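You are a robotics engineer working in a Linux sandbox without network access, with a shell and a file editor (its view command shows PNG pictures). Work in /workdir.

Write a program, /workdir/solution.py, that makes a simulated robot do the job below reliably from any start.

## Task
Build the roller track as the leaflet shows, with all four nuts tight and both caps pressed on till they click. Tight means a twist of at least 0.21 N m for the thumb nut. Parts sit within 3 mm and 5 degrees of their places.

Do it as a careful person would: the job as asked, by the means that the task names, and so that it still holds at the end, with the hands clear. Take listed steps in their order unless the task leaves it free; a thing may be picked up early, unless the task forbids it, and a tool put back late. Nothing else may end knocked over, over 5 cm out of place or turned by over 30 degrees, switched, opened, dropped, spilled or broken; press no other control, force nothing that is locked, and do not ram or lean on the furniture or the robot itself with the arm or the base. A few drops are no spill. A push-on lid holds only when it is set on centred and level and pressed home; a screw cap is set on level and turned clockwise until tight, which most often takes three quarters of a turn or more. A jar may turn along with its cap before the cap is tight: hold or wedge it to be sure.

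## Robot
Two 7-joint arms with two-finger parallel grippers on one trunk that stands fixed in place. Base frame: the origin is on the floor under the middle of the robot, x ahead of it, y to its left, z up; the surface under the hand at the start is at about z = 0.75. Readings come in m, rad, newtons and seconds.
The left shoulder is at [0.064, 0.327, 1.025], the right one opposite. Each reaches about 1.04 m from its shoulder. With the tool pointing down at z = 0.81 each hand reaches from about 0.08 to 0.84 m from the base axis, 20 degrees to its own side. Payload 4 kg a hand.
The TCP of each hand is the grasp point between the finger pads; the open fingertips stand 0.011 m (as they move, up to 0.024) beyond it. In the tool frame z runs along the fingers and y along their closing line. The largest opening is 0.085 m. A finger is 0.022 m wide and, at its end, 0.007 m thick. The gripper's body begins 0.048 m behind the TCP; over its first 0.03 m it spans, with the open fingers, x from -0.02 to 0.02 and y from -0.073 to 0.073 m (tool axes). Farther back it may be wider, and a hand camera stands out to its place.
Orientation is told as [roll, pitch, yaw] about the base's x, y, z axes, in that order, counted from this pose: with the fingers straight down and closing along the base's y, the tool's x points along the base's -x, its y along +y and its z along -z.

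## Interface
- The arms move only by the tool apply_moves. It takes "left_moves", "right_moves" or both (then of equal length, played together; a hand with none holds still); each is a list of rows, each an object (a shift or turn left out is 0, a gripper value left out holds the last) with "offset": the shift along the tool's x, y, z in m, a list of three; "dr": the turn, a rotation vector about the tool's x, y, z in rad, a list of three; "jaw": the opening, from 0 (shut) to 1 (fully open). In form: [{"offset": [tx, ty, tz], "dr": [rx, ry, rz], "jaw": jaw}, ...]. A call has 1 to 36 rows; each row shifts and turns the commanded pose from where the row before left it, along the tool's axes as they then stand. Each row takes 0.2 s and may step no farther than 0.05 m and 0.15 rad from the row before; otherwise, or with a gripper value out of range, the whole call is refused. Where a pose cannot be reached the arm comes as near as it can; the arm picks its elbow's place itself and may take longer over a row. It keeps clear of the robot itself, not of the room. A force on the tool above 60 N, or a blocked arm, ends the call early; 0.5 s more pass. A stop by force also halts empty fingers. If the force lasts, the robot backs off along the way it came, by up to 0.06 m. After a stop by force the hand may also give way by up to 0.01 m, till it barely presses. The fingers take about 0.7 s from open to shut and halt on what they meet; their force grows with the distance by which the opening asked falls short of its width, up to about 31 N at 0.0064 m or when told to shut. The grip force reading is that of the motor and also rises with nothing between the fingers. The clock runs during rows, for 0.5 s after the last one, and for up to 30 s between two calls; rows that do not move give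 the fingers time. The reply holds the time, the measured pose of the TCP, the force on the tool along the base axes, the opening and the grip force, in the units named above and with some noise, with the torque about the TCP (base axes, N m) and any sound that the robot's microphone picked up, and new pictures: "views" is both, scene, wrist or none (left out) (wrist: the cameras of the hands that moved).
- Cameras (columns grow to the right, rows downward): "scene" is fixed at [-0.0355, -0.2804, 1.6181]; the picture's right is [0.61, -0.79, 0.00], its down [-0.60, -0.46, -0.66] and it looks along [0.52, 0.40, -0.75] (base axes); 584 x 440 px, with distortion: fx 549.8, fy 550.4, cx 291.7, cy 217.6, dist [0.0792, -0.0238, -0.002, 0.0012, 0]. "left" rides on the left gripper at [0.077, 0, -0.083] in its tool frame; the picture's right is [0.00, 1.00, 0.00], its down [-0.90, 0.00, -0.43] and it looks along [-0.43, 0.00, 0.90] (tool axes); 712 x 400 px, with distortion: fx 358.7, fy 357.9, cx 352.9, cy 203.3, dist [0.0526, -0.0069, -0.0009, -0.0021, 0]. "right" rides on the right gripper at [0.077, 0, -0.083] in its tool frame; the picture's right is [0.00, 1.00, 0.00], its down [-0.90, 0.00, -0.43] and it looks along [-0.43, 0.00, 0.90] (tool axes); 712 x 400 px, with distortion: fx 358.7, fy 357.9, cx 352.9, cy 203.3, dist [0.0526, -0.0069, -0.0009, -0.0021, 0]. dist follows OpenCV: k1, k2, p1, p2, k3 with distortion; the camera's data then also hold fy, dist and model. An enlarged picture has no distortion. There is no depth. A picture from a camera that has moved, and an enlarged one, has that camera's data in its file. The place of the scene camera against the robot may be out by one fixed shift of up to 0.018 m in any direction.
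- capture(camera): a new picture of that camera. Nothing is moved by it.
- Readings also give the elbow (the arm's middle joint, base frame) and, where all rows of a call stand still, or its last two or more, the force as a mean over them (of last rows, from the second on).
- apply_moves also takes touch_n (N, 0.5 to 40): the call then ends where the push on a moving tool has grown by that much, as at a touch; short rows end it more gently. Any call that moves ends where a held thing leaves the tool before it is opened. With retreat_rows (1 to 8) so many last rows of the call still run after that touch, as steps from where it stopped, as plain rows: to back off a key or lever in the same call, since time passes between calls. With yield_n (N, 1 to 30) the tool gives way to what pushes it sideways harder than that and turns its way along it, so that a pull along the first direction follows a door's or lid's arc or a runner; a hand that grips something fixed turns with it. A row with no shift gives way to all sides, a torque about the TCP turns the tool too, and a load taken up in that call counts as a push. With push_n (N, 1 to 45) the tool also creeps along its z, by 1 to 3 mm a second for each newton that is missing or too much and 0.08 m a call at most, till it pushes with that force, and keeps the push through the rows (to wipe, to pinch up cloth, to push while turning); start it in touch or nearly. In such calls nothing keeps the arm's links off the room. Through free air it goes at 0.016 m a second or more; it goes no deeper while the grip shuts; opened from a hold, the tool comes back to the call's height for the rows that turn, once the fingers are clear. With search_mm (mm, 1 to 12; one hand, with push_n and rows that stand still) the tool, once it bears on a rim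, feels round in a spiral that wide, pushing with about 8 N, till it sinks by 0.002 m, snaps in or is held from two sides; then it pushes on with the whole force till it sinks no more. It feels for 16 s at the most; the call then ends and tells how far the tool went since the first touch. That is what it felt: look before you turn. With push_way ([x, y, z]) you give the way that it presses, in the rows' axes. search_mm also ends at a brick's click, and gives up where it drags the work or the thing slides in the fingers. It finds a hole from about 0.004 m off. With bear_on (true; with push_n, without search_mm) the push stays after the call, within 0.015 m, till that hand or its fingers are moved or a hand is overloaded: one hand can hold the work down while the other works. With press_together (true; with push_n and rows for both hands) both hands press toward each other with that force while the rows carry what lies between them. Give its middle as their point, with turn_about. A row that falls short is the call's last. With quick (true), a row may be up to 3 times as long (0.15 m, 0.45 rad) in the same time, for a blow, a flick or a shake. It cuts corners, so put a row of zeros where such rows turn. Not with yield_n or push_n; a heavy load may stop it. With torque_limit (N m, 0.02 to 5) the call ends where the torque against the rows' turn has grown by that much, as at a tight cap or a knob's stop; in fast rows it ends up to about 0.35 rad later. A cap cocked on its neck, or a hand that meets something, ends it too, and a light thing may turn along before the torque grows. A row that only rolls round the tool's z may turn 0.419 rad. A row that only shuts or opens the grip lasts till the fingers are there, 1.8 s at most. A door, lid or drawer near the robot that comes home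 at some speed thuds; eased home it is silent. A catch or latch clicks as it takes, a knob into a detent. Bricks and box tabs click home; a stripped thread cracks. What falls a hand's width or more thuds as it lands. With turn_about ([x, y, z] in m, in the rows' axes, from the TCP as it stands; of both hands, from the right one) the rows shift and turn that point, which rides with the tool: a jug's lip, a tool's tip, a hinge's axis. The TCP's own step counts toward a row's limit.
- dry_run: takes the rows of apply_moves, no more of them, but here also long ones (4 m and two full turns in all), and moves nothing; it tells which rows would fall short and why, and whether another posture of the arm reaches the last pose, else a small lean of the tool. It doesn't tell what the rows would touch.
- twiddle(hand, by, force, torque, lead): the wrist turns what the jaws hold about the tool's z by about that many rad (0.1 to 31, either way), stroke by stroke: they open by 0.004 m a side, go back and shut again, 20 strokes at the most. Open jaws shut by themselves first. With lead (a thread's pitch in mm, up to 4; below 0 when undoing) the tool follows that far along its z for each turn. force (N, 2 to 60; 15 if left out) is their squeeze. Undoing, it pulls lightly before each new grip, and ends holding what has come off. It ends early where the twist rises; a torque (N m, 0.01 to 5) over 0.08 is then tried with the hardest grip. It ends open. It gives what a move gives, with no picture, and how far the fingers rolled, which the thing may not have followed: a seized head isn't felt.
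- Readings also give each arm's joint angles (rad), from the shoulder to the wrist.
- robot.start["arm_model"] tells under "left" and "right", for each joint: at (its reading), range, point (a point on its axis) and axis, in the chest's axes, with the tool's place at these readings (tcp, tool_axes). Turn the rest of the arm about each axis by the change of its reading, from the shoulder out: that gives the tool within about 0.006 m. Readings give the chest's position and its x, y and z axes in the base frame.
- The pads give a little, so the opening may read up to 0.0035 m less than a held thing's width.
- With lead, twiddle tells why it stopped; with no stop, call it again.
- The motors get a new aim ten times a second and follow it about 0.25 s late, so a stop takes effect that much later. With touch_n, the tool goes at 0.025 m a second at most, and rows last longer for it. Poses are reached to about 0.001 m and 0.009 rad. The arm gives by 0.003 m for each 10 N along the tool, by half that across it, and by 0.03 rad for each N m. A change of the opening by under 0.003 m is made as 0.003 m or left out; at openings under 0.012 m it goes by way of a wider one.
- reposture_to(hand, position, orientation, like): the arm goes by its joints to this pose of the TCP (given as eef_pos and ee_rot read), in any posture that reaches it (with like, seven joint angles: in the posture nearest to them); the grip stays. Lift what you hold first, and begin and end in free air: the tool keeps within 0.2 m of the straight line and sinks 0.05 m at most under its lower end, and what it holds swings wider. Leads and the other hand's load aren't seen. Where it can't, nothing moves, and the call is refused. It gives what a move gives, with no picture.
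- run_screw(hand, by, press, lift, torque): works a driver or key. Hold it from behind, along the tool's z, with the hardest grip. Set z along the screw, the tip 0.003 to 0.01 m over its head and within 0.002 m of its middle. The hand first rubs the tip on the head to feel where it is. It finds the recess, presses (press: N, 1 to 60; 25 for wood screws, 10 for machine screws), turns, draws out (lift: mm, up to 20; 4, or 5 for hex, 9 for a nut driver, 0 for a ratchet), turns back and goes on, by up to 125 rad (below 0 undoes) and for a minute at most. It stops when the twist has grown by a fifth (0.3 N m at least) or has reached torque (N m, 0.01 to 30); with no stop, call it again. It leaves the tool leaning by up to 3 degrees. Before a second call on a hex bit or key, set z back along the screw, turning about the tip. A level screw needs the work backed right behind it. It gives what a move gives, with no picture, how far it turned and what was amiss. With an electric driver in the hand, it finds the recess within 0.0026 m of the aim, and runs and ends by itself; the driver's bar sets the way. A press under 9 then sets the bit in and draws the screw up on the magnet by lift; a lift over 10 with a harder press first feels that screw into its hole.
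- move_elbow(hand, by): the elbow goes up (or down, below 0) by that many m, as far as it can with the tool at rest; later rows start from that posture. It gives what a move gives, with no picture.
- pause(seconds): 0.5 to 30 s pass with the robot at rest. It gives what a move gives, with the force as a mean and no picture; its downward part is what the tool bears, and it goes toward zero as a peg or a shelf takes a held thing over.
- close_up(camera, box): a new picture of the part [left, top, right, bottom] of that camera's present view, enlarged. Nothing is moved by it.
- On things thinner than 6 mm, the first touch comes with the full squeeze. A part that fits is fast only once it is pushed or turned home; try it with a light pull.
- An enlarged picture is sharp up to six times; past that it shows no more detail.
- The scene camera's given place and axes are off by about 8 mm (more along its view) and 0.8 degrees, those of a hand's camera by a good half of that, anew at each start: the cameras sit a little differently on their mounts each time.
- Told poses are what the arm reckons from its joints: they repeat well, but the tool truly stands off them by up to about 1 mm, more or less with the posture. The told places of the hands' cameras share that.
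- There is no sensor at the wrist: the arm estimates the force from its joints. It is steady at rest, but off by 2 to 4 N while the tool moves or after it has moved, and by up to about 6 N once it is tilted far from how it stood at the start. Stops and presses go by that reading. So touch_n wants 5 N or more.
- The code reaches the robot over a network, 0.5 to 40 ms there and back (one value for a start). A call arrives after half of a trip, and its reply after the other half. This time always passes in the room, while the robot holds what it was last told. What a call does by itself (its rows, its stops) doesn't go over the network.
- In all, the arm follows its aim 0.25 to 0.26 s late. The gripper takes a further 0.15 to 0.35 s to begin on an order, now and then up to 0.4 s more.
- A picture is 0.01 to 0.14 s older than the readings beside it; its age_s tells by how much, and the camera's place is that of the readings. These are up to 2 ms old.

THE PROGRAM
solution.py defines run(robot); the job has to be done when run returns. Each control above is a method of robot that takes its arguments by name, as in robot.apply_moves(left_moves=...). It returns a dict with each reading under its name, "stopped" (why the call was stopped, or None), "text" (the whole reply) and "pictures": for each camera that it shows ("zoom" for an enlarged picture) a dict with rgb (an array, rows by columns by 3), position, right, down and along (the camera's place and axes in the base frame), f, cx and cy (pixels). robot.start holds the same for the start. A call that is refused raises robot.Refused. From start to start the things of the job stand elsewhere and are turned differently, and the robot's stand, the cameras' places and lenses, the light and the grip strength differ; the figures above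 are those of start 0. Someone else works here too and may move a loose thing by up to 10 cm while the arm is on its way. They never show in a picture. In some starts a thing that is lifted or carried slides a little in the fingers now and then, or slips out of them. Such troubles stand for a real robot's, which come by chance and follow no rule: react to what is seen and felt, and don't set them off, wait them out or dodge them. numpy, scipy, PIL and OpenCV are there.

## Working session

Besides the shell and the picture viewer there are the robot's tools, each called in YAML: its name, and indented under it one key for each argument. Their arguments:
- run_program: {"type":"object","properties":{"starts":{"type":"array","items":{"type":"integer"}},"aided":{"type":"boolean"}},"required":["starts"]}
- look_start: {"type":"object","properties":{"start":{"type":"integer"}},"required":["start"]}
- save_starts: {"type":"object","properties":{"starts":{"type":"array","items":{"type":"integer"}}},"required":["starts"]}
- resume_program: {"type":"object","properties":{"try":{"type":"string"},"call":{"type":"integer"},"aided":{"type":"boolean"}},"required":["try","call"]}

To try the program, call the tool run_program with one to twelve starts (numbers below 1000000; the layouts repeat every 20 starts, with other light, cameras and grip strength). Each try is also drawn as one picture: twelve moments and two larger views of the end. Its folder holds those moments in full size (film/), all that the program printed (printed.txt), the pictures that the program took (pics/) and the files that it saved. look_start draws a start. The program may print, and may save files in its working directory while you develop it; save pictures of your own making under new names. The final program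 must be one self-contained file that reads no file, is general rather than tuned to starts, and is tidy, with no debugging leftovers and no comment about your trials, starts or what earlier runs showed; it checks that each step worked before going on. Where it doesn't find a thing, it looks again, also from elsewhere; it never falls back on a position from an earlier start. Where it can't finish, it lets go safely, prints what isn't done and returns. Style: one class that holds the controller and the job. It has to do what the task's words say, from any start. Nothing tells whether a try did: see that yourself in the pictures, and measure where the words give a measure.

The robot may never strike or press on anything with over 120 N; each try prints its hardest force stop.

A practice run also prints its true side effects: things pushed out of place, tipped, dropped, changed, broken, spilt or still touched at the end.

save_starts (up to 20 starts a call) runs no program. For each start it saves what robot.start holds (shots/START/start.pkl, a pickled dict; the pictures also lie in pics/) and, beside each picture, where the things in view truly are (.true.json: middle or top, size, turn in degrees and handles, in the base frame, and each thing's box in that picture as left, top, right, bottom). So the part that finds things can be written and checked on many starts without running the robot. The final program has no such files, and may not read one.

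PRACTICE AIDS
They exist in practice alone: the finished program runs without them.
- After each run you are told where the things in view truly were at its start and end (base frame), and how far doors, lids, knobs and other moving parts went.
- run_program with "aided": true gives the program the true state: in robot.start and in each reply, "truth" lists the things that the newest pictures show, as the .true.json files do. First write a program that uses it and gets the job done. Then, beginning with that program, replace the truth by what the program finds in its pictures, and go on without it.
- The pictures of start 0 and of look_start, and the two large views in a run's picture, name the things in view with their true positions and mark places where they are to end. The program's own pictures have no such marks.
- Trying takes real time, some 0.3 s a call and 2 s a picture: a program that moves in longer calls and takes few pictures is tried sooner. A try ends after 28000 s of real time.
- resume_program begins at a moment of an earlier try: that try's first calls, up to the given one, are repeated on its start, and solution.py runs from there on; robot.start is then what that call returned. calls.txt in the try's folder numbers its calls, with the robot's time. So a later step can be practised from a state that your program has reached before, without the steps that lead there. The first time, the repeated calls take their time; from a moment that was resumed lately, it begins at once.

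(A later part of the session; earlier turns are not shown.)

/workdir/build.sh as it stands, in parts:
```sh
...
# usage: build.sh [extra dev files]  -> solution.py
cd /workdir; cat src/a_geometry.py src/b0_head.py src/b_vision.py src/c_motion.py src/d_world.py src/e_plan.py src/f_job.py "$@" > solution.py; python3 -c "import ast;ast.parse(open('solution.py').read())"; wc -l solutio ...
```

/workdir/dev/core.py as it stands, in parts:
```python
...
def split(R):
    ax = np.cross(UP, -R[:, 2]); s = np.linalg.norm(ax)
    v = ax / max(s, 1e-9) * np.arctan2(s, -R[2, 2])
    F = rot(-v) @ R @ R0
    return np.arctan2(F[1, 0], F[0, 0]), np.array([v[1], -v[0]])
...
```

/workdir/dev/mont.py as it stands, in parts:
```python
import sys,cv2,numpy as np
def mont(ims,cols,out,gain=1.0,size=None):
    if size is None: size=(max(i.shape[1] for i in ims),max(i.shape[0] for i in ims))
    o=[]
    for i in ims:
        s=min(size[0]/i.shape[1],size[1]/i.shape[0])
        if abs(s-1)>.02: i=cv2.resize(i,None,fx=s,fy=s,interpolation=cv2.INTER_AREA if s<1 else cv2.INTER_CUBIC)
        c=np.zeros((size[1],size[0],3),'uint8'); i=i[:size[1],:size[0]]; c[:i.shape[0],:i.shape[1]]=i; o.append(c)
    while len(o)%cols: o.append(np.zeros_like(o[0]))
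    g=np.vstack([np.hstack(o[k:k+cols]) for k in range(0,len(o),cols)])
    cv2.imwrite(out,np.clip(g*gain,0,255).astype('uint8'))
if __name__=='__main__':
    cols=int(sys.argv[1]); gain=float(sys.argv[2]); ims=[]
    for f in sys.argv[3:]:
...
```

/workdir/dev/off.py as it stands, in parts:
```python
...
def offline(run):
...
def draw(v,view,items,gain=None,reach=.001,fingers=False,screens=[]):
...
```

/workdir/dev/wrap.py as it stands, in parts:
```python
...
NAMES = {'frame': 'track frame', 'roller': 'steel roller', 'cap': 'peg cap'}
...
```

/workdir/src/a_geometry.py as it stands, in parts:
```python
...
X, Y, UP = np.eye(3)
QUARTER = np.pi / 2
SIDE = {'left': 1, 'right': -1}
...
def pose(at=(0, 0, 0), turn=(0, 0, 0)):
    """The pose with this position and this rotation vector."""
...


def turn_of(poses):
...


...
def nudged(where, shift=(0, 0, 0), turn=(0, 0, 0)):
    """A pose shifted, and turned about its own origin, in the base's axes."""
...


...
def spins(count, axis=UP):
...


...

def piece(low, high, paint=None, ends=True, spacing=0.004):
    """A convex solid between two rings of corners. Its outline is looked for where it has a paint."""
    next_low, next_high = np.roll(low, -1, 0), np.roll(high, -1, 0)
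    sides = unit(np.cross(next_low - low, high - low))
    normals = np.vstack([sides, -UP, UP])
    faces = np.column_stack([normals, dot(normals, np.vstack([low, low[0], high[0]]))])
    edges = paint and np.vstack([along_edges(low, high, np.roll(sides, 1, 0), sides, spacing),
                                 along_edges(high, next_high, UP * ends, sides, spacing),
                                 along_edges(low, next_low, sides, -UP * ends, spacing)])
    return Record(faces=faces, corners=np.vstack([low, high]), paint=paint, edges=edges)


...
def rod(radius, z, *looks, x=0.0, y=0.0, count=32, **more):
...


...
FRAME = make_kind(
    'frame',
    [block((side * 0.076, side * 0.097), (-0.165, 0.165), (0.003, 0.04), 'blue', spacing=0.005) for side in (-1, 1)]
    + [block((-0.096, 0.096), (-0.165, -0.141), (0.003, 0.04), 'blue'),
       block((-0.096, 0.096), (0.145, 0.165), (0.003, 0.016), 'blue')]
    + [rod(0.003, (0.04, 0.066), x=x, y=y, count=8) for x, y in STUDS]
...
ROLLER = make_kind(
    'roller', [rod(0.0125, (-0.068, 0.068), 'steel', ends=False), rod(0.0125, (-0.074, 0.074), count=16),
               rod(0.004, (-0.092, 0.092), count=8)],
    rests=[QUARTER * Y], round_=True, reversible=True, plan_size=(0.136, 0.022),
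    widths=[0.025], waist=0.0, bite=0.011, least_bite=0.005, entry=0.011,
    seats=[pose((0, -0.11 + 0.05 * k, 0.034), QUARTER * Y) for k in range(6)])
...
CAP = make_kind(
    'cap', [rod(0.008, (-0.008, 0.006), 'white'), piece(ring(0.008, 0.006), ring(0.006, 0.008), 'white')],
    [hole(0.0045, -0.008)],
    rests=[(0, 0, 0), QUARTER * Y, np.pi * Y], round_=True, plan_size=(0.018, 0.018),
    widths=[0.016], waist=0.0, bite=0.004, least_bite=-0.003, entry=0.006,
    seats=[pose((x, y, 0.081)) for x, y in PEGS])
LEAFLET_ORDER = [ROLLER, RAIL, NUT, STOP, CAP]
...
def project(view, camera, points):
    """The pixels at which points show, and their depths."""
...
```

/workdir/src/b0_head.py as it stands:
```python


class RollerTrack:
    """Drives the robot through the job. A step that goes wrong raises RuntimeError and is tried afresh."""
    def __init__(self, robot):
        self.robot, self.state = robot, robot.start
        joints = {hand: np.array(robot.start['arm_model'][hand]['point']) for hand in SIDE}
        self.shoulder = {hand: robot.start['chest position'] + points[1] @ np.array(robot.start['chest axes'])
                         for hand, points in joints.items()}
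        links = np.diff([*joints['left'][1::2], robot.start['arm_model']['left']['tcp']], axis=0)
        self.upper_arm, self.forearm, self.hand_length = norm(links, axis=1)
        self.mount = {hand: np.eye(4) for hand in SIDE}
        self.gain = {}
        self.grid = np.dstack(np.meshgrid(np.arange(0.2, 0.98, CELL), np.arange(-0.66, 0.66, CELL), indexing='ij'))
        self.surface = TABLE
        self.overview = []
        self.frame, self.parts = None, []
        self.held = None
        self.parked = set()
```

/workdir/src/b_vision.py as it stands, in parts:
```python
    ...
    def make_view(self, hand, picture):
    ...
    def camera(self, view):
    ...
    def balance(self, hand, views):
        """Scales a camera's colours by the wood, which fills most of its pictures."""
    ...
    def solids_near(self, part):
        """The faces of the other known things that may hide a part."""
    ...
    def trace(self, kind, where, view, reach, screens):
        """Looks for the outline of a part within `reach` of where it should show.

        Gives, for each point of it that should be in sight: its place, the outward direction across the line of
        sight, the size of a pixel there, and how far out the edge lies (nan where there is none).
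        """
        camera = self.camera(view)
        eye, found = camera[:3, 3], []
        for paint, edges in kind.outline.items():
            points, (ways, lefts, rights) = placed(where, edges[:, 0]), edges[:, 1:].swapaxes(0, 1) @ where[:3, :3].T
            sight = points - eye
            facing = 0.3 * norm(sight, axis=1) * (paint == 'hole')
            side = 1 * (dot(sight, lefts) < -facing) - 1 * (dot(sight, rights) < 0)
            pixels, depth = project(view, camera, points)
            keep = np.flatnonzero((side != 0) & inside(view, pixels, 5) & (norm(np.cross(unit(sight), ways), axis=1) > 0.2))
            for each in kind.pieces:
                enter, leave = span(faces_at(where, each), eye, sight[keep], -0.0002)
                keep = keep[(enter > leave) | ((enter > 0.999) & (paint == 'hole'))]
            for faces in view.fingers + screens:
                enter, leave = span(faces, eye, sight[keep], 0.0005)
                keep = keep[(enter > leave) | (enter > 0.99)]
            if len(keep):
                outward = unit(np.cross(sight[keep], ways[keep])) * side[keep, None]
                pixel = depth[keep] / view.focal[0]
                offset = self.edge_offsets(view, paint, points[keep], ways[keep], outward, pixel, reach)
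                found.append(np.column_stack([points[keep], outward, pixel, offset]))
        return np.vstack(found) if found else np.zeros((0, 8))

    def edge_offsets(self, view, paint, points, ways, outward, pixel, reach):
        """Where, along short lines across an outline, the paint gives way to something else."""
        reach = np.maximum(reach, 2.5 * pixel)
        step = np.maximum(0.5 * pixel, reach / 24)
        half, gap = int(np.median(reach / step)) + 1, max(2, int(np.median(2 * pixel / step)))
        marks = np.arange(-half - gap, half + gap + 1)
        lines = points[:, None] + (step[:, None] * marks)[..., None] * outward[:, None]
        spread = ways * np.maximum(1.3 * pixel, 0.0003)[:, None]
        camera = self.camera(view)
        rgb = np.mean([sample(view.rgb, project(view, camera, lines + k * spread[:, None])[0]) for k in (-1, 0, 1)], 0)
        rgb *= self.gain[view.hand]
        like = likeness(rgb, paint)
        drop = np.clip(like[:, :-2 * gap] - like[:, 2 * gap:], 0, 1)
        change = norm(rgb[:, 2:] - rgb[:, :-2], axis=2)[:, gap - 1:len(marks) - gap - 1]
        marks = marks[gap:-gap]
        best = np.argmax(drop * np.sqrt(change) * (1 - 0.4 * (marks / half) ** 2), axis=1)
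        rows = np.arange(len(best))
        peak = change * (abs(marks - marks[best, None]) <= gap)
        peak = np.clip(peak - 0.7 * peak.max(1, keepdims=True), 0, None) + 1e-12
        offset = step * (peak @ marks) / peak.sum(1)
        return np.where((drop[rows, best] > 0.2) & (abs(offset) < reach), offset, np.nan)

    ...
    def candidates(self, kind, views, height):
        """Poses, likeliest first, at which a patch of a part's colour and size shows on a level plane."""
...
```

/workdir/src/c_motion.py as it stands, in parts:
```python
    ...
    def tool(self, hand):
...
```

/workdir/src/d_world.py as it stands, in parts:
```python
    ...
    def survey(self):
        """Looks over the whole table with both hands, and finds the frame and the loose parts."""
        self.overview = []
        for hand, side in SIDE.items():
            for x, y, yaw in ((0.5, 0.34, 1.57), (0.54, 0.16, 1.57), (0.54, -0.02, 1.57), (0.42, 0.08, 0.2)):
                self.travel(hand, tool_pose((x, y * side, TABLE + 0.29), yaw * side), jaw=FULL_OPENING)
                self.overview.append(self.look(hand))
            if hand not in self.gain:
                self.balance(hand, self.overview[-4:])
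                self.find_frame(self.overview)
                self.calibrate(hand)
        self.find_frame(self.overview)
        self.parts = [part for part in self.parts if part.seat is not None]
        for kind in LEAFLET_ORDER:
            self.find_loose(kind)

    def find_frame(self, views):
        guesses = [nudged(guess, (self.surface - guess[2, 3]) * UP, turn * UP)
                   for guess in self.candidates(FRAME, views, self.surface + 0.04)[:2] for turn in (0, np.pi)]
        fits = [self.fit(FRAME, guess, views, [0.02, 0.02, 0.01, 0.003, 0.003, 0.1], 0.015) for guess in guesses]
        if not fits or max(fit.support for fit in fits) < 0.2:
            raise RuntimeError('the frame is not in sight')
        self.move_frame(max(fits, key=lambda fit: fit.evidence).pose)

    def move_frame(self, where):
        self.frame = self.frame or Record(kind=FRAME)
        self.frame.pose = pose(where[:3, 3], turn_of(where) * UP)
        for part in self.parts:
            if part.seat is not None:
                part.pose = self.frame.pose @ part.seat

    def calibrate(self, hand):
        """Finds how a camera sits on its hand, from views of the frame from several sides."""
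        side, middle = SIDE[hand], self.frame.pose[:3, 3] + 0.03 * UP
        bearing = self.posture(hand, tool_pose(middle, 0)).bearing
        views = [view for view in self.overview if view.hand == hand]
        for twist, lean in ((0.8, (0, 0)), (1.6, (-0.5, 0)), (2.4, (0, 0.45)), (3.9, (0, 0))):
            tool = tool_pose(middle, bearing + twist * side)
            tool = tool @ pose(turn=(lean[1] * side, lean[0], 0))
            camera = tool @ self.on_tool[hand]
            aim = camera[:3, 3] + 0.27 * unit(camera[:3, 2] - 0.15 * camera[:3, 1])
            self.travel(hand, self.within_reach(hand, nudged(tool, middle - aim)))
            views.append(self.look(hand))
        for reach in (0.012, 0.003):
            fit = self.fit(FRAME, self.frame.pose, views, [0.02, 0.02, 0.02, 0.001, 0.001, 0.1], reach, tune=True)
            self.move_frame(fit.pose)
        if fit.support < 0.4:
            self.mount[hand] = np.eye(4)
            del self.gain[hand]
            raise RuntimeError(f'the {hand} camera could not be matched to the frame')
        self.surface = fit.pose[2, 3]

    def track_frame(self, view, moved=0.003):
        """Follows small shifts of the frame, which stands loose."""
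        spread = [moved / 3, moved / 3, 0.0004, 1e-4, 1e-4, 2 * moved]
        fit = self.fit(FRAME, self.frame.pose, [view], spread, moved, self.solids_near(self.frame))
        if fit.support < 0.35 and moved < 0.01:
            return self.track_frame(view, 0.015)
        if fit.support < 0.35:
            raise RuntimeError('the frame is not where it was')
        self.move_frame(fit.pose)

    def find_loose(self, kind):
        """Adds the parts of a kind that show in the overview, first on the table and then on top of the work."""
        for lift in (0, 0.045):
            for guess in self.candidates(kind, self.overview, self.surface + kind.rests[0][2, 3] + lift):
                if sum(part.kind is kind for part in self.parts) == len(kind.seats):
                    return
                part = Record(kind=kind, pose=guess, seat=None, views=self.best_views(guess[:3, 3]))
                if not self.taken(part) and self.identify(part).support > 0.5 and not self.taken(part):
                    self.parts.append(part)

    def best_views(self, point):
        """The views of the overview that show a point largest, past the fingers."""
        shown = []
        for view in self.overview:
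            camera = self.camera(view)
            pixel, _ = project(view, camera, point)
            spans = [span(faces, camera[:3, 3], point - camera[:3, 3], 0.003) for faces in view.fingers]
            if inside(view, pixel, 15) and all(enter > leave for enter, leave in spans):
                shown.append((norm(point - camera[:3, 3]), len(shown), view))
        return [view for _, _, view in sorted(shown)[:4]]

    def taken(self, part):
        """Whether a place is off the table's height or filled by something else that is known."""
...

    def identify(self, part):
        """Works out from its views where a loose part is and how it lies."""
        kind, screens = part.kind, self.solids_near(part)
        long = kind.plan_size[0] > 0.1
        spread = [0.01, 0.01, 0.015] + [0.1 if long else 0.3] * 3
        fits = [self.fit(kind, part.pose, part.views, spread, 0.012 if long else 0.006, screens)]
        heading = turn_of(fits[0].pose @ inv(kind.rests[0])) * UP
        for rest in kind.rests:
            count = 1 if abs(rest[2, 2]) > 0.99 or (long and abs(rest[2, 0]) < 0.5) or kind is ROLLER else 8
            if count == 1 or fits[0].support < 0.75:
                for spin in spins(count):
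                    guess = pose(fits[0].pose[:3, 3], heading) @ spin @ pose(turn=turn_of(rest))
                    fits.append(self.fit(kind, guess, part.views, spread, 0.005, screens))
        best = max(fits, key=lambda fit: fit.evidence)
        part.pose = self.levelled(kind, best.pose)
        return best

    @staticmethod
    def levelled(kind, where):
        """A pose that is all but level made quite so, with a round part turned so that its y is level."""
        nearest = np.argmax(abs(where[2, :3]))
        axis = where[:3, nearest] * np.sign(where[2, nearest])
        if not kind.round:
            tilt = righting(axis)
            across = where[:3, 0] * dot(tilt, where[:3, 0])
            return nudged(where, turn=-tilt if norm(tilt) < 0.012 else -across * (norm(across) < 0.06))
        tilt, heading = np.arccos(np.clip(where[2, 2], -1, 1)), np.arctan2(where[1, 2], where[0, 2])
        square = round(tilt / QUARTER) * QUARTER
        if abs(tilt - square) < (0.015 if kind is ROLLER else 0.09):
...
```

```bash
cd /workdir && python3 - <<'EOF'
p='src/a_geometry.py'; s=open(p).read()
s=s.replace("(0.003, 0.04), 'blue'","(0.004, 0.04), 'blue'")
s=s.replace("rests=[QUARTER * Y], round_=True, reversible=True,","rests=[QUARTER * Y], round_=True, blur=3, reversible=True,")
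open(p,'w').write(s)
p='src/d_world.py'; s=open(p).read()
a=s.index('    def find_loose'); b=s.index('    def best_views')
s=s[:a]+'''    def find_loose(self, kind):
        """Adds the parts of a kind that show best in the overview, on the table or else on top of the work."""
        for lift in (0, 0.045):
            found = []
            missing = len(kind.seats) - sum(part.kind is kind for part in self.parts)
            for guess in self.candidates(kind, self.overview, self.surface + kind.rests[0][2, 3] + lift) if missing else ():
                part = Record(kind=kind, pose=guess, seat=None, views=self.best_views(guess[:3, 3]))
                if not self.taken(part):
                    found.append((self.identify(part).support, len(found), part))
            for support, _, part in sorted(found, reverse=True):
                if missing and support > 0.5 and not self.taken(part):
                    self.parts.append(part)
                    missing -= 1

'''+s[b:]
a=s.index('    def identify')
s=s[:a]+'''    def identify(self, part):
        """Works out from its views where a loose part is and how it lies. It is taken to lie flat unless it shows not to."""
        kind, screens = part.kind, self.solids_near(part)
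        long = kind.plan_size[0] > 0.1
        shift = [0.01, 0.01, 0.004 if kind is ROLLER else 0.01]
        first = self.fit(kind, part.pose, part.views, shift + [0.03, 0.03, 0.1], 0.012 if long else 0.006, screens)
        lengthwise = first.pose[:3, 2 if kind.round else 0]
        heading = np.arctan2(lengthwise[1], lengthwise[0])
        level, askew = [], [self.fit(kind, first.pose, part.views, shift + [0.1 if long else 0.3] * 3, 0.004, screens)]
        for rest in kind.rests:
            known = abs(rest[2, 2]) > 0.99 if not long else kind is ROLLER or abs(rest[2, 0]) < 0.5
            if known or max(fit.support for fit in level) < 0.75:
                for spin in spins(1 if known else 8):
                    guess = pose(first.pose[:3, 3], heading * UP) @ spin @ pose(turn=turn_of(rest))
                    level.append(self.fit(kind, guess, part.views, shift + [1e-5, 1e-5, 0.3], 0.004, screens))
        level = max(level, key=lambda fit: fit.evidence)
        askew.append(self.fit(kind, level.pose, part.views, shift + [0.1 if long else 0.3] * 3, 0.003, screens))
        askew = max(askew, key=lambda fit: fit.evidence)
        best = askew if askew.evidence > level.evidence + 0.12 * abs(level.evidence) + 3 else level
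        part.pose = self.unspun(best.pose) if kind.round else best.pose
        return best

    @staticmethod
    def unspun(where):
        """The pose of a round part, turned about its axis so that its y is level."""
        tilt, heading = np.arccos(np.clip(where[2, 2], -1, 1)), np.arctan2(where[1, 2], where[0, 2])
        return pose(where[:3, 3], heading * UP) @ pose(turn=tilt * Y)
'''
a=s.index('    def find_frame'); b=s.index('    def move_frame')
s=s[:a]+'''    def find_frame(self, views):
        guesses = [nudged(guess, (self.surface - guess[2, 3]) * UP, turn * UP)
                   for guess in self.candidates(FRAME, views, self.surface + 0.04)[:2] for turn in (0, np.pi)]
        fits = [self.fit(FRAME, guess, views, [0.02, 0.02, 0.01, 0.001, 0.001, 0.1], 0.015) for guess in guesses]
        if not fits or max(fit.support for fit in fits) < 0.2:
            raise RuntimeError('the frame is not in sight')
        self.move_frame(max(fits, key=lambda fit: fit.evidence).pose)

'''+s[b:]
s=s.replace("self.frame.pose = pose(where[:3, 3], turn_of(where) * UP)","self.frame.pose = pose(where[:3, 3], np.arctan2(where[1, 0], where[0, 0]) * UP)")
a=s.index('        for reach in (0.012, 0.003):'); b=s.index('    def track_frame')
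s=s[:a]+'''        self.match_camera(hand, views)

    def match_camera(self, hand, views):
        """Fits the frame, with its pegs at either end, together with the place of a camera on its hand."""
        matches = []
        for turn in (0, np.pi):
            where, self.mount[hand] = nudged(self.frame.pose, turn=turn * UP), np.eye(4)
            for reach in (0.015, 0.008, 0.003):
                fit = self.fit(FRAME, where, views, [0.02, 0.02, 0.02, 0.001, 0.001, 0.1], reach, tune=True)
                where = fit.pose
            matches.append((fit, self.mount[hand]))
        fit, self.mount[hand] = max(matches, key=lambda match: match[0].evidence)
        if fit.support < 0.7:
            self.mount[hand] = np.eye(4)
            raise RuntimeError(f'the {hand} camera could not be matched to the frame')
        self.move_frame(fit.pose)
        self.surface = fit.pose[2, 3]
        self.calibrated.add(hand)

'''+s[b:]
s=s.replace('''            if hand not in self.gain:
                self.balance(hand, self.overview[-4:])
                self.find_frame(self.overview)
''','''            if hand not in self.calibrated:
                self.balance(hand, self.overview[-4:])
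                self.find_frame(self.overview[:4] if self.calibrated else self.overview)
''')
open(p,'w').write(s)
p='src/b0_head.py'; s=open(p).read()
s=s.replace("        self.gain = {}\n","        self.gain, self.calibrated = {}, set()\n        self.on_tool = {hand: inv(self.tool(hand)) @ self.make_view(hand, self.state['pictures'][hand]).told for hand in SIDE}\n")
open(p,'w').write(s)
EOF
cat > /tmp/t6.py <<'EOF'
exec(open('/workdir/dev/off.py').read())
def prep(r):
    d,V=offline(r); d.overview=V[:4]+V[8:12]
    for h,W in (('left',V[:8]),('right',V[8:16])):
        d.balance(h,W[:4]); d.find_frame(V[:4]); d.match_camera(h,W)
    d.find_frame(d.overview); return d,V
if __name__=='__main__':
  for r in sys.argv[1:]:
    d,V=prep(r); t=time.time()
    d.p=lambda *a: print(*a[1:],'sw %.1f'%d.lastfit.swell)
    for k in LEAFLET_ORDER: d.find_loose(k)
    print(r,time.time()-t,[(k.name, sum(p.kind is k for p in d.parts)) for k in LEAFLET_ORDER])
EOF
python3 /tmp/t6.py 009_start17 009_start8 | cut -c1-170
```

```text
sup 0.61 last 0.55 roller [0.4747 0.3275 0.7712] z[-0.  1.  0.] x[-0.  0.] err [-3.3  2.5 -2.8] true yaw 0.0 tilt 90 sw -1.0
sup 0.56 last 0.48 roller [0.3681 0.3294 0.7686] z[-0.01  1.   -0.  ] x[ 0. -0.] err [-1.9  4.4 -5.4] true yaw 0.0 tilt 90 sw -1.4
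sup 0.58 last 0.51 roller [0.4208 0.3288 0.7713] z[-0.  1.  0.] x[-0.  0.] err [-3.2  3.8 -2.7] true yaw 0.0 tilt 90 sw -1.1
sup 0.53 last 0.60 roller [0.5824 0.3299 0.7768] z[-0.  1. -0.] x[ 0. -0.] err [-3.6  4.9  2.8] true yaw 0.0 tilt 90 sw -1.6
sup 0.60 last 0.74 roller [0.6372 0.3292 0.7709] z[ 0.  1. -0.] x[-0. -0.] err [-2.8  4.2 -3.1] true yaw 0.0 tilt 90 sw -1.2
sup 0.64 last 0.59 roller [0.5291 0.3251 0.7708] z[-0.  1.  0.] x[-0.  0.] err [-2.9  0.1 -3.2] true yaw 0.0 tilt 90 sw -1.0
sup 0.47 last 0.47 roller [ 0.638  -0.5447  0.7699] z[ 1. -0.  0.] x[ 0. -0.] err [  -2.  -869.7   -4.1] true yaw 0.0 tilt 90 sw -0.1
sup 0.12 last 0.11 roller [0.6537 0.5124 0.7678] z[0.98 0.21 0.  ] x[0. 0.] err [ 13.7 187.4  -6.2] true yaw 0.0 tilt 90 sw -2.0
sup 0.03 last 0.03 roller [ 0.7902 -0.5793  0.7688] z[-0.63  0.77 -0.  ] x[ 0. -0.] err [ 150.2 -904.3   -5.2] true yaw 0.0 tilt 90 sw -1.0
sup 0.08 last 0.08 roller [ 0.8455 -0.5947  0.7701] z[0.73 0.69 0.  ] x[0. 0.] err [ 205.5 -919.7   -3.9] true yaw 0.0 tilt 90 sw 0.1
sup 0.46 last 0.46 roller [0.2555 0.147  0.7684] z[-0.  1. -0.] x[ 0. -0.] err [-114.5 -178.    -5.6] true yaw 0.0 tilt 90 sw -0.2
sup 0.24 last 0.47 roller [ 0.422  -0.5458  0.7689] z[ 1. -0.  0.] x[ 0. -0.] err [  -2.  -870.8   -5.1] true yaw 0.0 tilt 90 sw 0.0
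sup 0.46 last 0.46 roller [0.3168 0.4502 0.7692] z[0. 1. 0.] x[0. 0.] err [-53.2 125.2  -4.8] true yaw 0.0 tilt 90 sw -0.0
sup 0.37 last 0.37 roller [ 0.818  -0.5518  0.7682] z[-1.  0.  0.] x[-0.  0.] err [ 178.  -876.8   -5.8] true yaw 0.0 tilt 90 sw 0.0
sup 0.75 last 0.71 guide rail [0.42   0.0286 0.765 ] z[-0.06  0.01  1.  ] x[0.001 1.   ] err [-0.  -1.4  0. ] true yaw -90.0 tilt 0 sw -0.2
sup 0.85 last 0.93 guide rail [0.3669 0.0286 0.7629] z[-0.  0.  1.] x[-0.002  1.   ] err [-1.1 -1.4 -2.1] true yaw -90.0 tilt 0 sw 0.0
sup 0.33 last 0.24 guide rail [ 0.3683 -0.1256  0.7641] z[-0. -0.  1.] x[0. 1.] err [   0.3 -155.6   -0.9] true yaw -90.0 tilt 0 sw -0.1
sup 0.38 last 0.46 guide rail [0.4191 0.1915 0.7697] z[1. 0. 0.] x[-0.002  1.   ] err [ -0.9 161.5   4.7] true yaw -90.0 tilt 0 sw -0.1
sup 0.55 last 0.54 guide rail [0.3661 0.2282 0.7631] z[-0. -0.  1.] x[-0.002  1.   ] err [ -1.9 198.2  -1.9] true yaw -90.0 tilt 0 sw 0.0
sup 0.28 last 0.30 guide rail [ 0.4196 -0.1447  0.7662] z[ 1.   -0.01  0.  ] x[0.006 1.   ] err [  -0.4 -174.7    1.2] true yaw -90.0 tilt 0 sw 0.6
sup 0.15 last 0.15 guide rail [0.6231 0.6245 0.7632] z[ 1.    0.02 -0.  ] x[-0.015  1.   ] err [203.1 594.5  -1.8] true yaw -90.0 tilt 0 sw 0.0
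sup 0.89 last 0.82 thumb nut [ 0.6852 -0.3785  0.7573] z[0. 0. 1.] x[0.967 0.253] err [-0.8 -0.5 -0.7] true yaw 65.0 tilt 0 sw 0.1
sup 0.90 last 0.82 thumb nut [ 0.7088 -0.2126  0.7545] z[ 0. -0.  1.] x[ 0.32  -0.947] err [ 0.8 -2.6 -3.5] true yaw -29.0 tilt 0 sw 0.1
sup 0.95 last 0.90 thumb nut [ 0.3715 -0.3577  0.7651] z[-0. -0.  1.] x[-0.741 -0.671] err [-0.5 -0.7 -0.9] true yaw -4.0 tilt 0 sw 0.1
sup 0.81 last 0.78 thumb nut [ 0.6902 -0.1391  0.7535] z[ 0. -0.  1.] x[ 0.297 -0.955] err [ 1.2 -2.1 -4.5] true yaw -38.0 tilt 0 sw 0.2
sup 0.63 last 0.63 thumb nut [0.6855 0.5194 0.7642] z[ 0. -0. -1.] x[-0.629  0.778] err [ -3.5 656.4   6.2] true yaw -38.0 tilt 0 sw -0.1
sup 0.42 last 0.42 thumb nut [ 0.3152 -0.4301  0.763 ] z[-0.57  0.31  0.76] x[-0.665  0.365] err [-56.8 -73.1  -3. ] true yaw -4.0 tilt 0 sw 0.0
sup 0.42 last 0.42 thumb nut [ 0.8439 -0.5475  0.764 ] z[ 0.25 -0.6   0.76] x[ 0.288 -0.701] err [ 157.9 -169.5    6. ] true yaw 65.0 tilt 0 sw -0.0
sup 0.21 last 0.35 thumb nut [0.1899 0.4183 0.7659] z[-0.23 -0.97 -0.  ] x[0. 0.] err [-499.1  555.3    7.9] true yaw -38.0 tilt 0 sw 0.0
sup 0.32 last 0.32 thumb nut [ 0.2552 -0.2347  0.7663] z[-0.54 -0.84  0.  ] x[-0. -0.] err [-116.8  122.3    0.3] true yaw -4.0 tilt 0 sw -0.1
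sup 0.58 last 0.53 thumb nut [0.7045 0.5252 0.7589] z[-0.2   0.53  0.83] x[-0.287  0.776] err [ 15.5 662.2   0.9] true yaw -38.0 tilt 0 sw 0.1
sup 0.42 last 0.42 thumb nut [0.9039 0.3591 0.7627] z[ 0.9  -0.43 -0.  ] x[-0.  0.] err [214.9 496.1   4.7] true yaw -38.0 tilt 0 sw -0.1
sup 0.47 last 0.47 thumb nut [ 0.8201 -0.5458  0.7638] z[ 0.37 -0.54  0.76] x[ 0.433 -0.623] err [ 134.1 -167.8    5.8] true yaw 65.0 tilt 0 sw -0.1
sup 0.36 last 0.45 thumb nut [ 0.6307 -0.1175  0.7672] z[ 0.85 -0.53  0.  ] x[ 0. -0.] err [-58.3  19.5   9.2] true yaw -38.0 tilt 0 sw -0.1
sup 0.34 last 0.34 thumb nut [ 0.2291 -0.4373  0.7647] z[-0.27 -0.96 -0.  ] x[0. 0.] err [-142.9  -80.3   -1.3] true yaw -4.0 tilt 0 sw -0.1
sup 0.94 last 0.86 end stop [ 0.3956 -0.2095  0.7718] z[-0.  0.  1.] x[-0.992  0.127] err [-0.4 -1.5 -1.2] true yaw -97.0 tilt 0 sw -0.1
sup 0.66 last 0.60 cap [0.6037 0.5156 0.7612] z[-0.94 -0.33  0.  ] x[-0. -0.] err [ 64.7 729.6  -4.8] true yaw 111.0 tilt 0 sw -0.1
sup 0.63 last 0.59 cap [0.6636 0.5282 0.7548] z[-1.    0.01  0.  ] x[-0.  0.] err [124.6 742.2 -11.2] true yaw 111.0 tilt 0 sw -0.2
sup 0.77 last 0.64 cap [ 0.5388 -0.2153  0.7642] z[0. 0. 1.] x[0.162 0.987] err [-0.2 -1.3 -1.8] true yaw 111.0 tilt 0 sw -0.3
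sup 0.85 last 0.82 cap [ 0.4886 -0.3232  0.7644] z[-0.    0.15  0.99] x[-0.028  0.989] err [-0.4 -1.2 -1.6] true yaw 93.0 tilt 0 sw -0.4
sup 0.53 last 0.53 cap [0.6476 0.521  0.7611] z[-0.92 -0.4   0.  ] x[-0. -0.] err [108.6 735.   -4.9] true yaw 111.0 tilt 0 sw -0.3
sup 0.50 last 0.48 cap [0.6211 0.5184 0.7596] z[-0.99 -0.11 -0.  ] x[0. 0.] err [ 82.1 732.4  -6.4] true yaw 111.0 tilt 0 sw -0.1
009_start17 9.246732234954834 [('roller', 6), ('guide rail', 2), ('thumb nut', 4), ('end stop', 1), ('cap', 2)]
sup 0.60 last 0.70 roller [0.5904 0.3283 0.7666] z[ 0.  1. -0.] x[-0. -0.] err [ 0.4  3.3 -7.4] true yaw 0.0 tilt 90 sw -1.3
sup 0.78 last 0.81 roller [0.536  0.3284 0.7739] z[ 0.  1. -0.] x[-0. -0.] err [-0.   3.4 -0.1] true yaw 0.0 tilt 90 sw -0.7
sup 0.75 last 0.76 roller [0.4818 0.3276 0.775 ] z[-0.  1.  0.] x[-0.  0.] err [-0.2  2.6  1. ] true yaw 0.0 tilt 90 sw -0.8
sup 0.83 last 0.75 roller [0.428  0.3247 0.7748] z[-0.  1.  0.] x[-0.  0.] err [ 0.  -0.3  0.8] true yaw 0.0 tilt 90 sw -0.6
sup 0.77 last 0.63 roller [0.3202 0.3246 0.7731] z[0. 1. 0.] x[0. 0.] err [ 0.2 -0.4 -0.9] true yaw 0.0 tilt 90 sw -0.7
sup 0.89 last 0.87 roller [0.3741 0.3248 0.7754] z[-0.  1.  0.] x[-0.  0.] err [ 0.1 -0.2  1.4] true yaw 0.0 tilt 90 sw -0.5
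sup 0.17 last 0.15 roller [0.6055 0.5149 0.7707] z[ 0.99  0.12 -0.  ] x[-0. -0.] err [ 15.5 189.9  -3.3] true yaw 0.0 tilt 90 sw -1.7
sup 0.02 last 0.02 roller [ 0.8978 -0.0695  0.769 ] z[-0.37  0.93  0.  ] x[-0.  0.] err [ 307.8 -394.5   -5. ] true yaw 0.0 tilt 90 sw -0.0
sup 0.02 last 0.02 roller [0.2358 0.5699 0.7692] z[-0.57  0.82 -0.  ] x[ 0. -0.] err [-84.2 244.9  -4.8] true yaw 0.0 tilt 90 sw 0.0
sup 0.22 last 0.22 roller [ 0.7714 -0.565   0.7695] z[-0.94  0.33  0.  ] x[-0.  0.] err [ 181.4 -890.    -4.5] true yaw 0.0 tilt 90 sw -0.2
sup 0.26 last 0.00 roller [0.691  0.0465 0.7678] z[ 0.2   0.98 -0.  ] x[-0. -0.] err [ 101.  -278.5   -6.2] true yaw 0.0 tilt 90 sw 1.4
sup 0.49 last 0.49 roller [ 0.3922 -0.5487  0.7702] z[ 1.  0. -0.] x[-0. -0.] err [  18.2 -873.7   -3.8] true yaw 0.0 tilt 90 sw -0.7
sup 0.51 last 0.51 roller [ 0.8786 -0.0948  0.7691] z[-0.91  0.42  0.  ] x[-0.  0.] err [ 288.6 -419.8   -4.9] true yaw 0.0 tilt 90 sw -0.0
sup 0.06 last 0.06 roller [0.9029 0.3721 0.7702] z[-0.64  0.77 -0.  ] x[ 0. -0.] err [312.9  47.1  -3.8] true yaw 0.0 tilt 90 sw -0.0
sup 0.83 last 0.74 guide rail [0.3705 0.0299 0.7637] z[-0. -0.  1.] x[0.001 1.   ] err [ 0.5 -0.1 -1.3] true yaw -90.0 tilt 0 sw 0.4
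sup 0.92 last 0.91 guide rail [0.3173 0.0297 0.7629] z[-0. -0.  1.] x[0.002 1.   ] err [-0.7 -0.3 -2.1] true yaw -90.0 tilt 0 sw 0.1
sup 0.31 last 0.19 guide rail [ 0.3707 -0.1221  0.7655] z[-0. -0.  1.] x[0.001 1.   ] err [   0.7 -152.1    0.5] true yaw -90.0 tilt 0 sw 0.1
sup 0.29 last 0.32 guide rail [0.3711 0.2072 0.7689] z[ 1. -0.  0.] x[0.001 1.   ] err [  1.1 177.2   3.9] true yaw -90.0 tilt 0 sw 0.4
sup 0.37 last 0.37 guide rail [0.3175 0.21   0.7633] z[0. 0. 1.] x[0.004 1.   ] err [ -0.5 180.   -1.7] true yaw -90.0 tilt 0 sw 0.1
sup 0.36 last 0.58 guide rail [ 0.3172 -0.1701  0.7633] z[ 0. -0.  1.] x[0.005 1.   ] err [  -0.8 -200.1   -1.7] true yaw -90.0 tilt 0 sw 0.1
sup 0.13 last 0.13 guide rail [0.5744 0.6259 0.7622] z[ 1.   -0.04 -0.  ] x[0.043 0.999] err [204.4 595.9  -2.8] true yaw -90.0 tilt 0 sw 0.0
sup 0.95 last 0.90 thumb nut [ 0.4949 -0.3634  0.7651] z[ 0. -0.  1.] x[ 0.141 -0.99 ] err [-0.1 -0.4 -0.9] true yaw -166.0 tilt 0 sw 0.1
sup 0.86 last 0.82 thumb nut [ 0.6353 -0.2308  0.756 ] z[ 0. -0.  1.] x[ 0.804 -0.594] err [ 0.3 -0.8 -2. ] true yaw -106.0 tilt 0 sw 0.2
sup 0.95 last 0.91 thumb nut [ 0.3252 -0.3243  0.7648] z[-0. -0.  1.] x[-0.619 -0.786] err [ 0.2 -0.3 -1.2] true yaw 51.0 tilt 0 sw 0.1
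sup 0.94 last 0.90 thumb nut [ 0.5491 -0.2767  0.7641] z[-0. -0.  1.] x[-0.993 -0.122] err [ 0.1 -0.7 -1.9] true yaw -57.0 tilt 0 sw 0.0
sup 0.60 last 0.65 thumb nut [0.6385 0.5227 0.7648] z[-0.08  0.65  0.76] x[-0.091  0.753] err [  3.5 752.7   6.8] true yaw -106.0 tilt 0 sw 0.0
sup 0.43 last 0.43 thumb nut [ 0.2679 -0.427   0.7624] z[-1.    0.02 -0.  ] x[ 0. -0.] err [ -57.1 -103.    -3.6] true yaw 51.0 tilt 0 sw -0.0
sup 0.24 last 0.24 thumb nut [ 0.2549 -0.2319  0.7675] z[-0.51 -0.41  0.76] x[-0.59  -0.476] err [-70.1  92.1   1.5] true yaw 51.0 tilt 0 sw 0.0
sup 0.61 last 0.57 thumb nut [0.6588 0.5307 0.7603] z[-0.07  0.65  0.76] x[-0.078  0.754] err [ 23.8 760.7   2.3] true yaw -106.0 tilt 0 sw 0.0
sup 0.37 last 0.37 thumb nut [ 0.7915 -0.5502  0.7678] z[-0.13  0.64  0.76] x[-0.146  0.744] err [ 296.5 -187.2    1.8] true yaw -166.0 tilt 0 sw -0.0
sup 0.18 last 0.00 thumb nut [0.1985 0.4313 0.7668] z[ 0.51  0.86 -0.  ] x[-0. -0.] err [-126.5  755.3    0.8] true yaw 51.0 tilt 0 sw 0.0
sup 0.19 last 0.00 thumb nut [0.2702 0.0764 0.764 ] z[-0.65 -0.02  0.76] x[-0.758 -0.02 ] err [-54.8 400.4  -2. ] true yaw 51.0 tilt 0 sw 0.1
sup 0.30 last 0.30 thumb nut [ 0.8215 -0.556   0.765 ] z[-0.17 -0.63  0.76] x[-0.198 -0.732] err [ 186.5 -326.     7. ] true yaw -106.0 tilt 0 sw 0.1
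sup 0.32 last 0.25 thumb nut [ 0.2723 -0.0794  0.7758] z[0.53 0.39 0.76] x[0.611 0.449] err [-52.7 244.6   9.8] true yaw 51.0 tilt 0 sw 0.3
sup 0.38 last 0.38 thumb nut [0.8737 0.3399 0.7631] z[ 0.21  0.98 -0.  ] x[-0. -0.] err [238.7 569.9   5.1] true yaw -106.0 tilt 0 sw -0.2
sup 0.95 last 0.92 end stop [ 0.3801 -0.2004  0.7719] z[ 0. -0.  1.] x[-0.862  0.507] err [ 0.1 -0.4 -1.1] true yaw 60.0 tilt 0 sw -0.0
sup 0.63 last 0.67 cap [0.5552 0.5134 0.7654] z[-0.87 -0.49  0.  ] x[-0. -0.] err [119.2 799.4  -0.6] true yaw -19.0 tilt 0 sw 0.1
sup 0.65 last 0.64 cap [0.6166 0.5255 0.7611] z[-0.05 -1.    0.  ] x[-0. -0.] err [180.6 811.5  -4.9] true yaw -19.0 tilt 0 sw -0.3
sup 0.88 last 0.88 cap [ 0.4358 -0.2863  0.7644] z[ 0. -0.  1.] x[ 0.999 -0.033] err [-0.2 -0.3 -1.6] true yaw -19.0 tilt 0 sw -0.2
sup 0.85 last 0.86 cap [ 0.6311 -0.3176  0.7566] z[-0.  0.  1.] x[-0.37   0.929] err [ 0.1  0.4 -1.4] true yaw 167.0 tilt 0 sw -0.3
sup 0.51 last 0.51 cap [0.599  0.5243 0.7601] z[-0.97 -0.22  0.  ] x[-0. -0.] err [163.  810.3  -5.9] true yaw -19.0 tilt 0 sw 0.3
sup 0.45 last 0.50 cap [0.5748 0.5204 0.761 ] z[-0.99 -0.16  0.  ] x[-0. -0.] err [138.8 806.4  -5. ] true yaw -19.0 tilt 0 sw 0.2
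009_start8 9.574317932128906 [('roller', 6), ('guide rail', 2), ('thumb nut', 4), ('end stop', 1), ('cap', 2)]
```

```bash
cd /workdir && cat > /tmp/t8.py <<'EOF'
exec(open('/tmp/t6.py').read().split("if __name__")[0])
d,V=prep('009_start17'); d.p=lambda *a:None
R=[(ROLLER,pose(t['centre'],QUARTER*UP)@pose(turn=QUARTER*Y)) for t in d.things if 'roller' in t['name']]
R=[(k,nudged(T,(-.0015,-.0015,-.002))) for k,T in R]
ims=[]
for v,box in ((V[0],(150,0,560,220)),(V[1],(230,170,560,350)),(V[3],(430,60,712,300)),(V[7],(0,0,300,200))):
    im=draw(d,v,[]); c=im[box[1]:box[3],box[0]:box[2]]; s=700/c.shape[1]; c=cv2.resize(c,None,fx=s,fy=s,interpolation=cv2.INTER_CUBIC)
    for k,T in R[::2]:
        for r in d.trace(k,T,v,.003,[]):
            u=(project(v,d.camera(v),r[:3])[0]+.5-box[:2])*s; cv2.circle(c,(int(u[0]),int(u[1])),1,(0,255,0),-1)
            if np.isfinite(r[7]):
                u=(project(v,d.camera(v),r[:3]+r[7]*r[3:6])[0]+.5-box[:2])*s; cv2.circle(c,(int(u[0]),int(u[1])),1,(0,0,255),-1)
    ims.append(c)
mont(ims,2,'/tmp/a.png',size=(700,420))
EOF
python3 /tmp/t8.py
```

```text
(no output)
```

View /tmp/a.png

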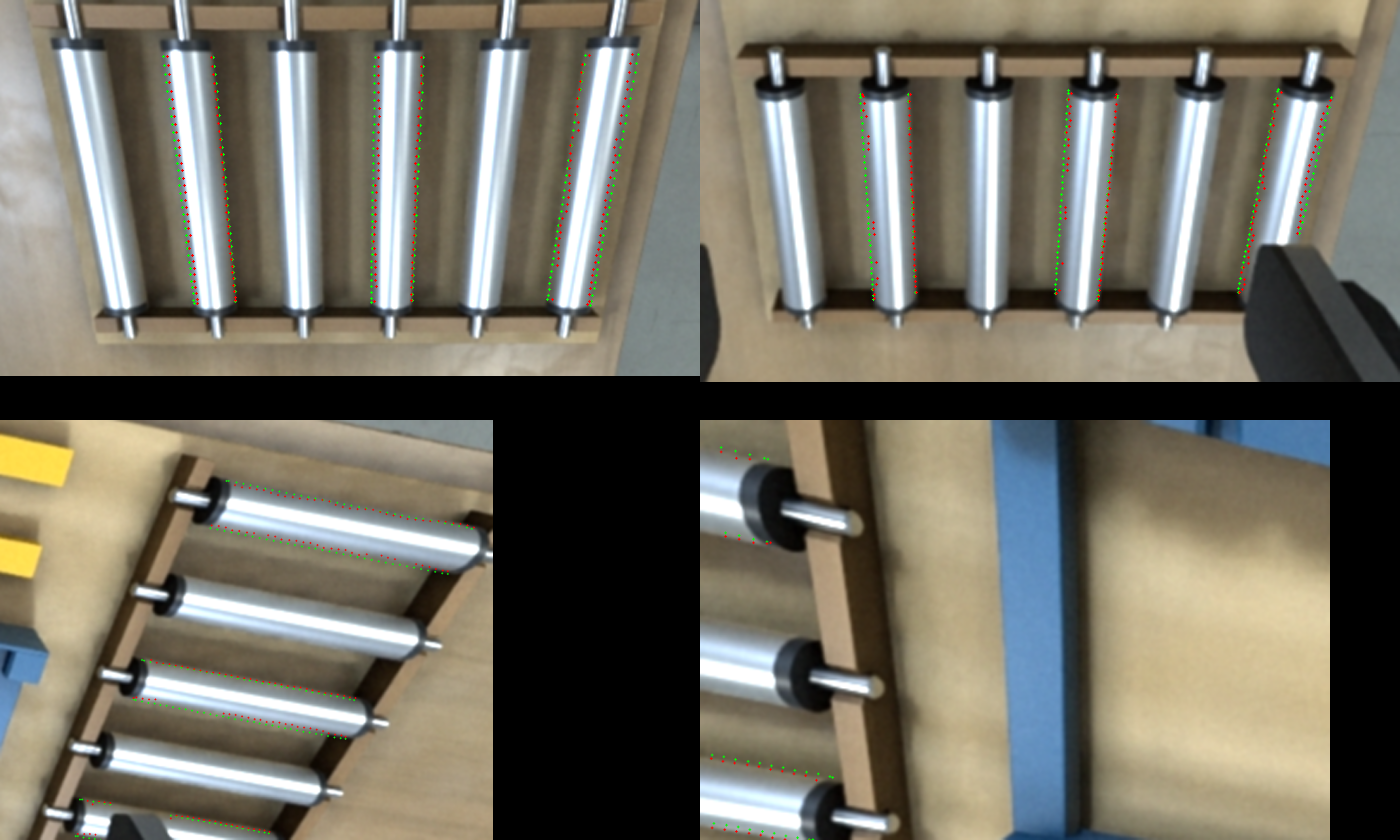

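```bash
cd /workdir && python3 - <<'EOF'
p='src/a_geometry.py'; s=open(p).read()
s=s.replace("def piece(low, high, paint=None, ends=True, spacing=0.004):","def piece(low, high, paint=None, spacing=0.004):")
s=s.replace("UP * ends, sides","UP, sides").replace("sides, -UP * ends,","sides, -UP,")
s=s.replace("""[rod(0.0125, (-0.068, 0.068), 'steel', ends=False), rod(0.0125, (-0.074, 0.074), count=16),
               rod(0.004, (-0.092, 0.092), count=8)],""","""[rod(0.012, (-0.068, 0.068), 'steel', spacing=0.006), rod(0.0125, (-0.074, -0.068), 'black'),
               rod(0.0125, (0.068, 0.074), 'black'), rod(0.004, (-0.092, 0.092), count=8)],""")
open(p,'w').write(s)
p='src/b_vision.py'; s=open(p).read()
s=s.replace("((enter > 0.999) & (paint == 'hole'))","((enter > 0.999) & (paint != each.paint))")
open(p,'w').write(s)
EOF
python3 - <<'EOF'
exec(open('/workdir/dev/off.py').read())
for r in ('004_start0','005_start0','006_start0','007_start0','008_start13','008_start8'):
    try:
        d,V=offline(r); print(r,len(V),[(v.n,v.hand[0],'z' if v.zoom else '',round(v.opening*1e3)) for v in V][:60])
    except Exception as e: print(r,e)
EOF
```

```text
004_start0 'n'
005_start0 'n'
006_start0 'n'
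007_start0 'n'
008_start13 'n'
008_start8 'n'
```

```bash
cd /workdir && python3 - <<'EOF'
p='src/b_vision.py'; s=open(p).read()
s=s.replace("""        return np.where((drop[rows, best] > 0.2) & (abs(offset) < reach), offset, np.nan)""",
"""        lasting = like[:, :gap].mean(1) - like[:, -gap:].mean(1) > 0.15
        return np.where((drop[rows, best] > 0.2) & (abs(offset) < reach) & (lasting | (half > 15)), offset, np.nan)""")
open(p,'w').write(s)
EOF
cat > /tmp/t9.py <<'EOF'
exec(open('/tmp/t6.py').read().split("if __name__")[0])
import collections
for r in sys.argv[1:]:
    d,V=prep(r); d.p=lambda *a:None; G=collections.defaultdict(list)
    def ident(part):
        f=RollerTrack.identify(d,part); k=part.kind
        ts=[t['centre'] for t in d.things if t['name']==NAMES.get(k.name,k.name)]; e=min((part.pose[:3,3]-t for t in ts),key=norm)
        G[k.name].append((norm(e)<.015,f.support,e*1e3,part.pose[2,2])); return f
    d.identify=ident
    for k in LEAFLET_ORDER:
        d.find_loose(k); g=G[k.name]; T=[x for x in g if x[0]]
        print(r[4:],k.name[:6],'true',np.round([x[1] for x in T],2),'false',np.round(sorted([x[1] for x in g if not x[0]])[::-1][:2],2),'maxerr',np.round(np.max([abs(x[2]) for x in T],0),1),'zz',np.round([x[3] for x in T],2) if k is not ROLLER else '')
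EOF
python3 /tmp/t9.py 009_start17 009_start8 009_start10 009_start11
```

```text
start17 roller true [0.64 0.61 0.62 0.64 0.62 0.65] false [0.29 0.29] maxerr [3.2 2.  2.2] zz 
start17 guide  true [0.75 0.85] false [0.51 0.36] maxerr [1.1 1.4 2.1] zz [1. 1.]
start17 thumb  true [0.84 0.85 0.92 0.67] false [0.53 0.48] maxerr [1.  2.7 3.9] zz [1. 1. 1. 1.]
start17 end st true [0.94] false [] maxerr [0.4 1.5 1.2] zz [1.]
start17 cap true [0.77 0.85] false [0.67 0.64] maxerr [0.3 1.3 1.8] zz [1.   0.99]
start8 roller true [0.65 0.72 0.73 0.75 0.73 0.79] false [0.29 0.26] maxerr [0.8 0.6 0.9] zz 
start8 guide  true [0.83 0.92] false [0.36 0.35] maxerr [0.7 0.3 2.1] zz [1. 1.]
start8 thumb  true [0.95 0.84 0.95 0.94] false [0.53 0.5 ] maxerr [0.3 0.8 2. ] zz [1. 1. 1. 1.]
start8 end st true [0.95] false [] maxerr [0.1 0.4 1.1] zz [1.]
start8 cap true [0.88 0.84] false [0.66 0.63] maxerr [0.2 0.4 1.6] zz [1. 1.]
start10 roller true [0.65 0.64 0.59 0.68 0.72 0.67] false [0.35 0.31] maxerr [1.8 2.8 2.9] zz 
start10 guide  true [0.94 0.88] false [0.48 0.47] maxerr [0.1 1.4 5.1] zz [ 1. -0.]
start10 thumb  true [0.88 0.91 0.86 0.86] false [0.41 0.39] maxerr [1.6 0.7 1.7] zz [1. 1. 1. 1.]
start10 end st true [0.81] false [] maxerr [0.8 0.1 0.4] zz [1.]
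start10 cap true [0.77 0.77] false [0.69 0.65] maxerr [1.8 0.5 1.5] zz [1. 1.]
start11 roller true [0.7  0.7  0.74 0.71 0.73 0.73] false [0.4  0.32] maxerr [1.6 0.8 2.5] zz 
start11 guide  true [0.94 0.9 ] false [0.39 0.37] maxerr [0.1 0.3 0.7] zz [1. 1.]
start11 thumb  true [0.95 0.94 0.95 0.88] false [0.65 0.49] maxerr [0.7 1.2 2.6] zz [1. 1. 1. 1.]
start11 end st true [0.97] false [] maxerr [0.3 0.5 1.3] zz [1.]
start11 cap true [0.75 0.77] false [0.65 0.58] maxerr [2.3 2.1 6.5] zz [1. 1.]
```

```bash
cd /workdir && cat > /tmp/t8.py <<'EOF'
exec(open('/tmp/t6.py').read().split("if __name__")[0])
ims=[]
for r in ('009_start10','009_start11','009_start17'):
    d,V=prep(r); d.p=lambda *a:None
    for k in LEAFLET_ORDER[:-1]: d.find_loose(k)
    L=[]
    def ident(part):
        f=RollerTrack.identify(d,part); L.append((f.support,len(L),part)); return f
    d.identify=ident; d.find_loose(CAP)
    for sup,_,p in sorted(L,reverse=True)[:4]:
        for v in (p.views+p.views)[:3]:
            im=draw(d,v,[]); u=project(v,d.camera(v),p.pose[:3,3])[0]; c=cv2.getRectSubPix(im,(40,40),(float(u[0]),float(u[1]))); c=cv2.resize(c,None,fx=4,fy=4,interpolation=cv2.INTER_CUBIC)
            for t in d.trace(CAP,p.pose,v,.001,[]):
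                w=(project(v,d.camera(v),t[:3])[0]-u+20)*4; cv2.circle(c,(int(w[0]),int(w[1])),1,(0,255,0) if abs(t[7])<.0004+t[6] else (0,0,255),-1)
            cv2.putText(c,'%.2f'%sup,(2,12),0,.45,(255,0,255),1); ims.append(c)
mont(ims,12,'/tmp/a.png')
EOF
python3 /tmp/t8.py
```

```text
(no output)
```

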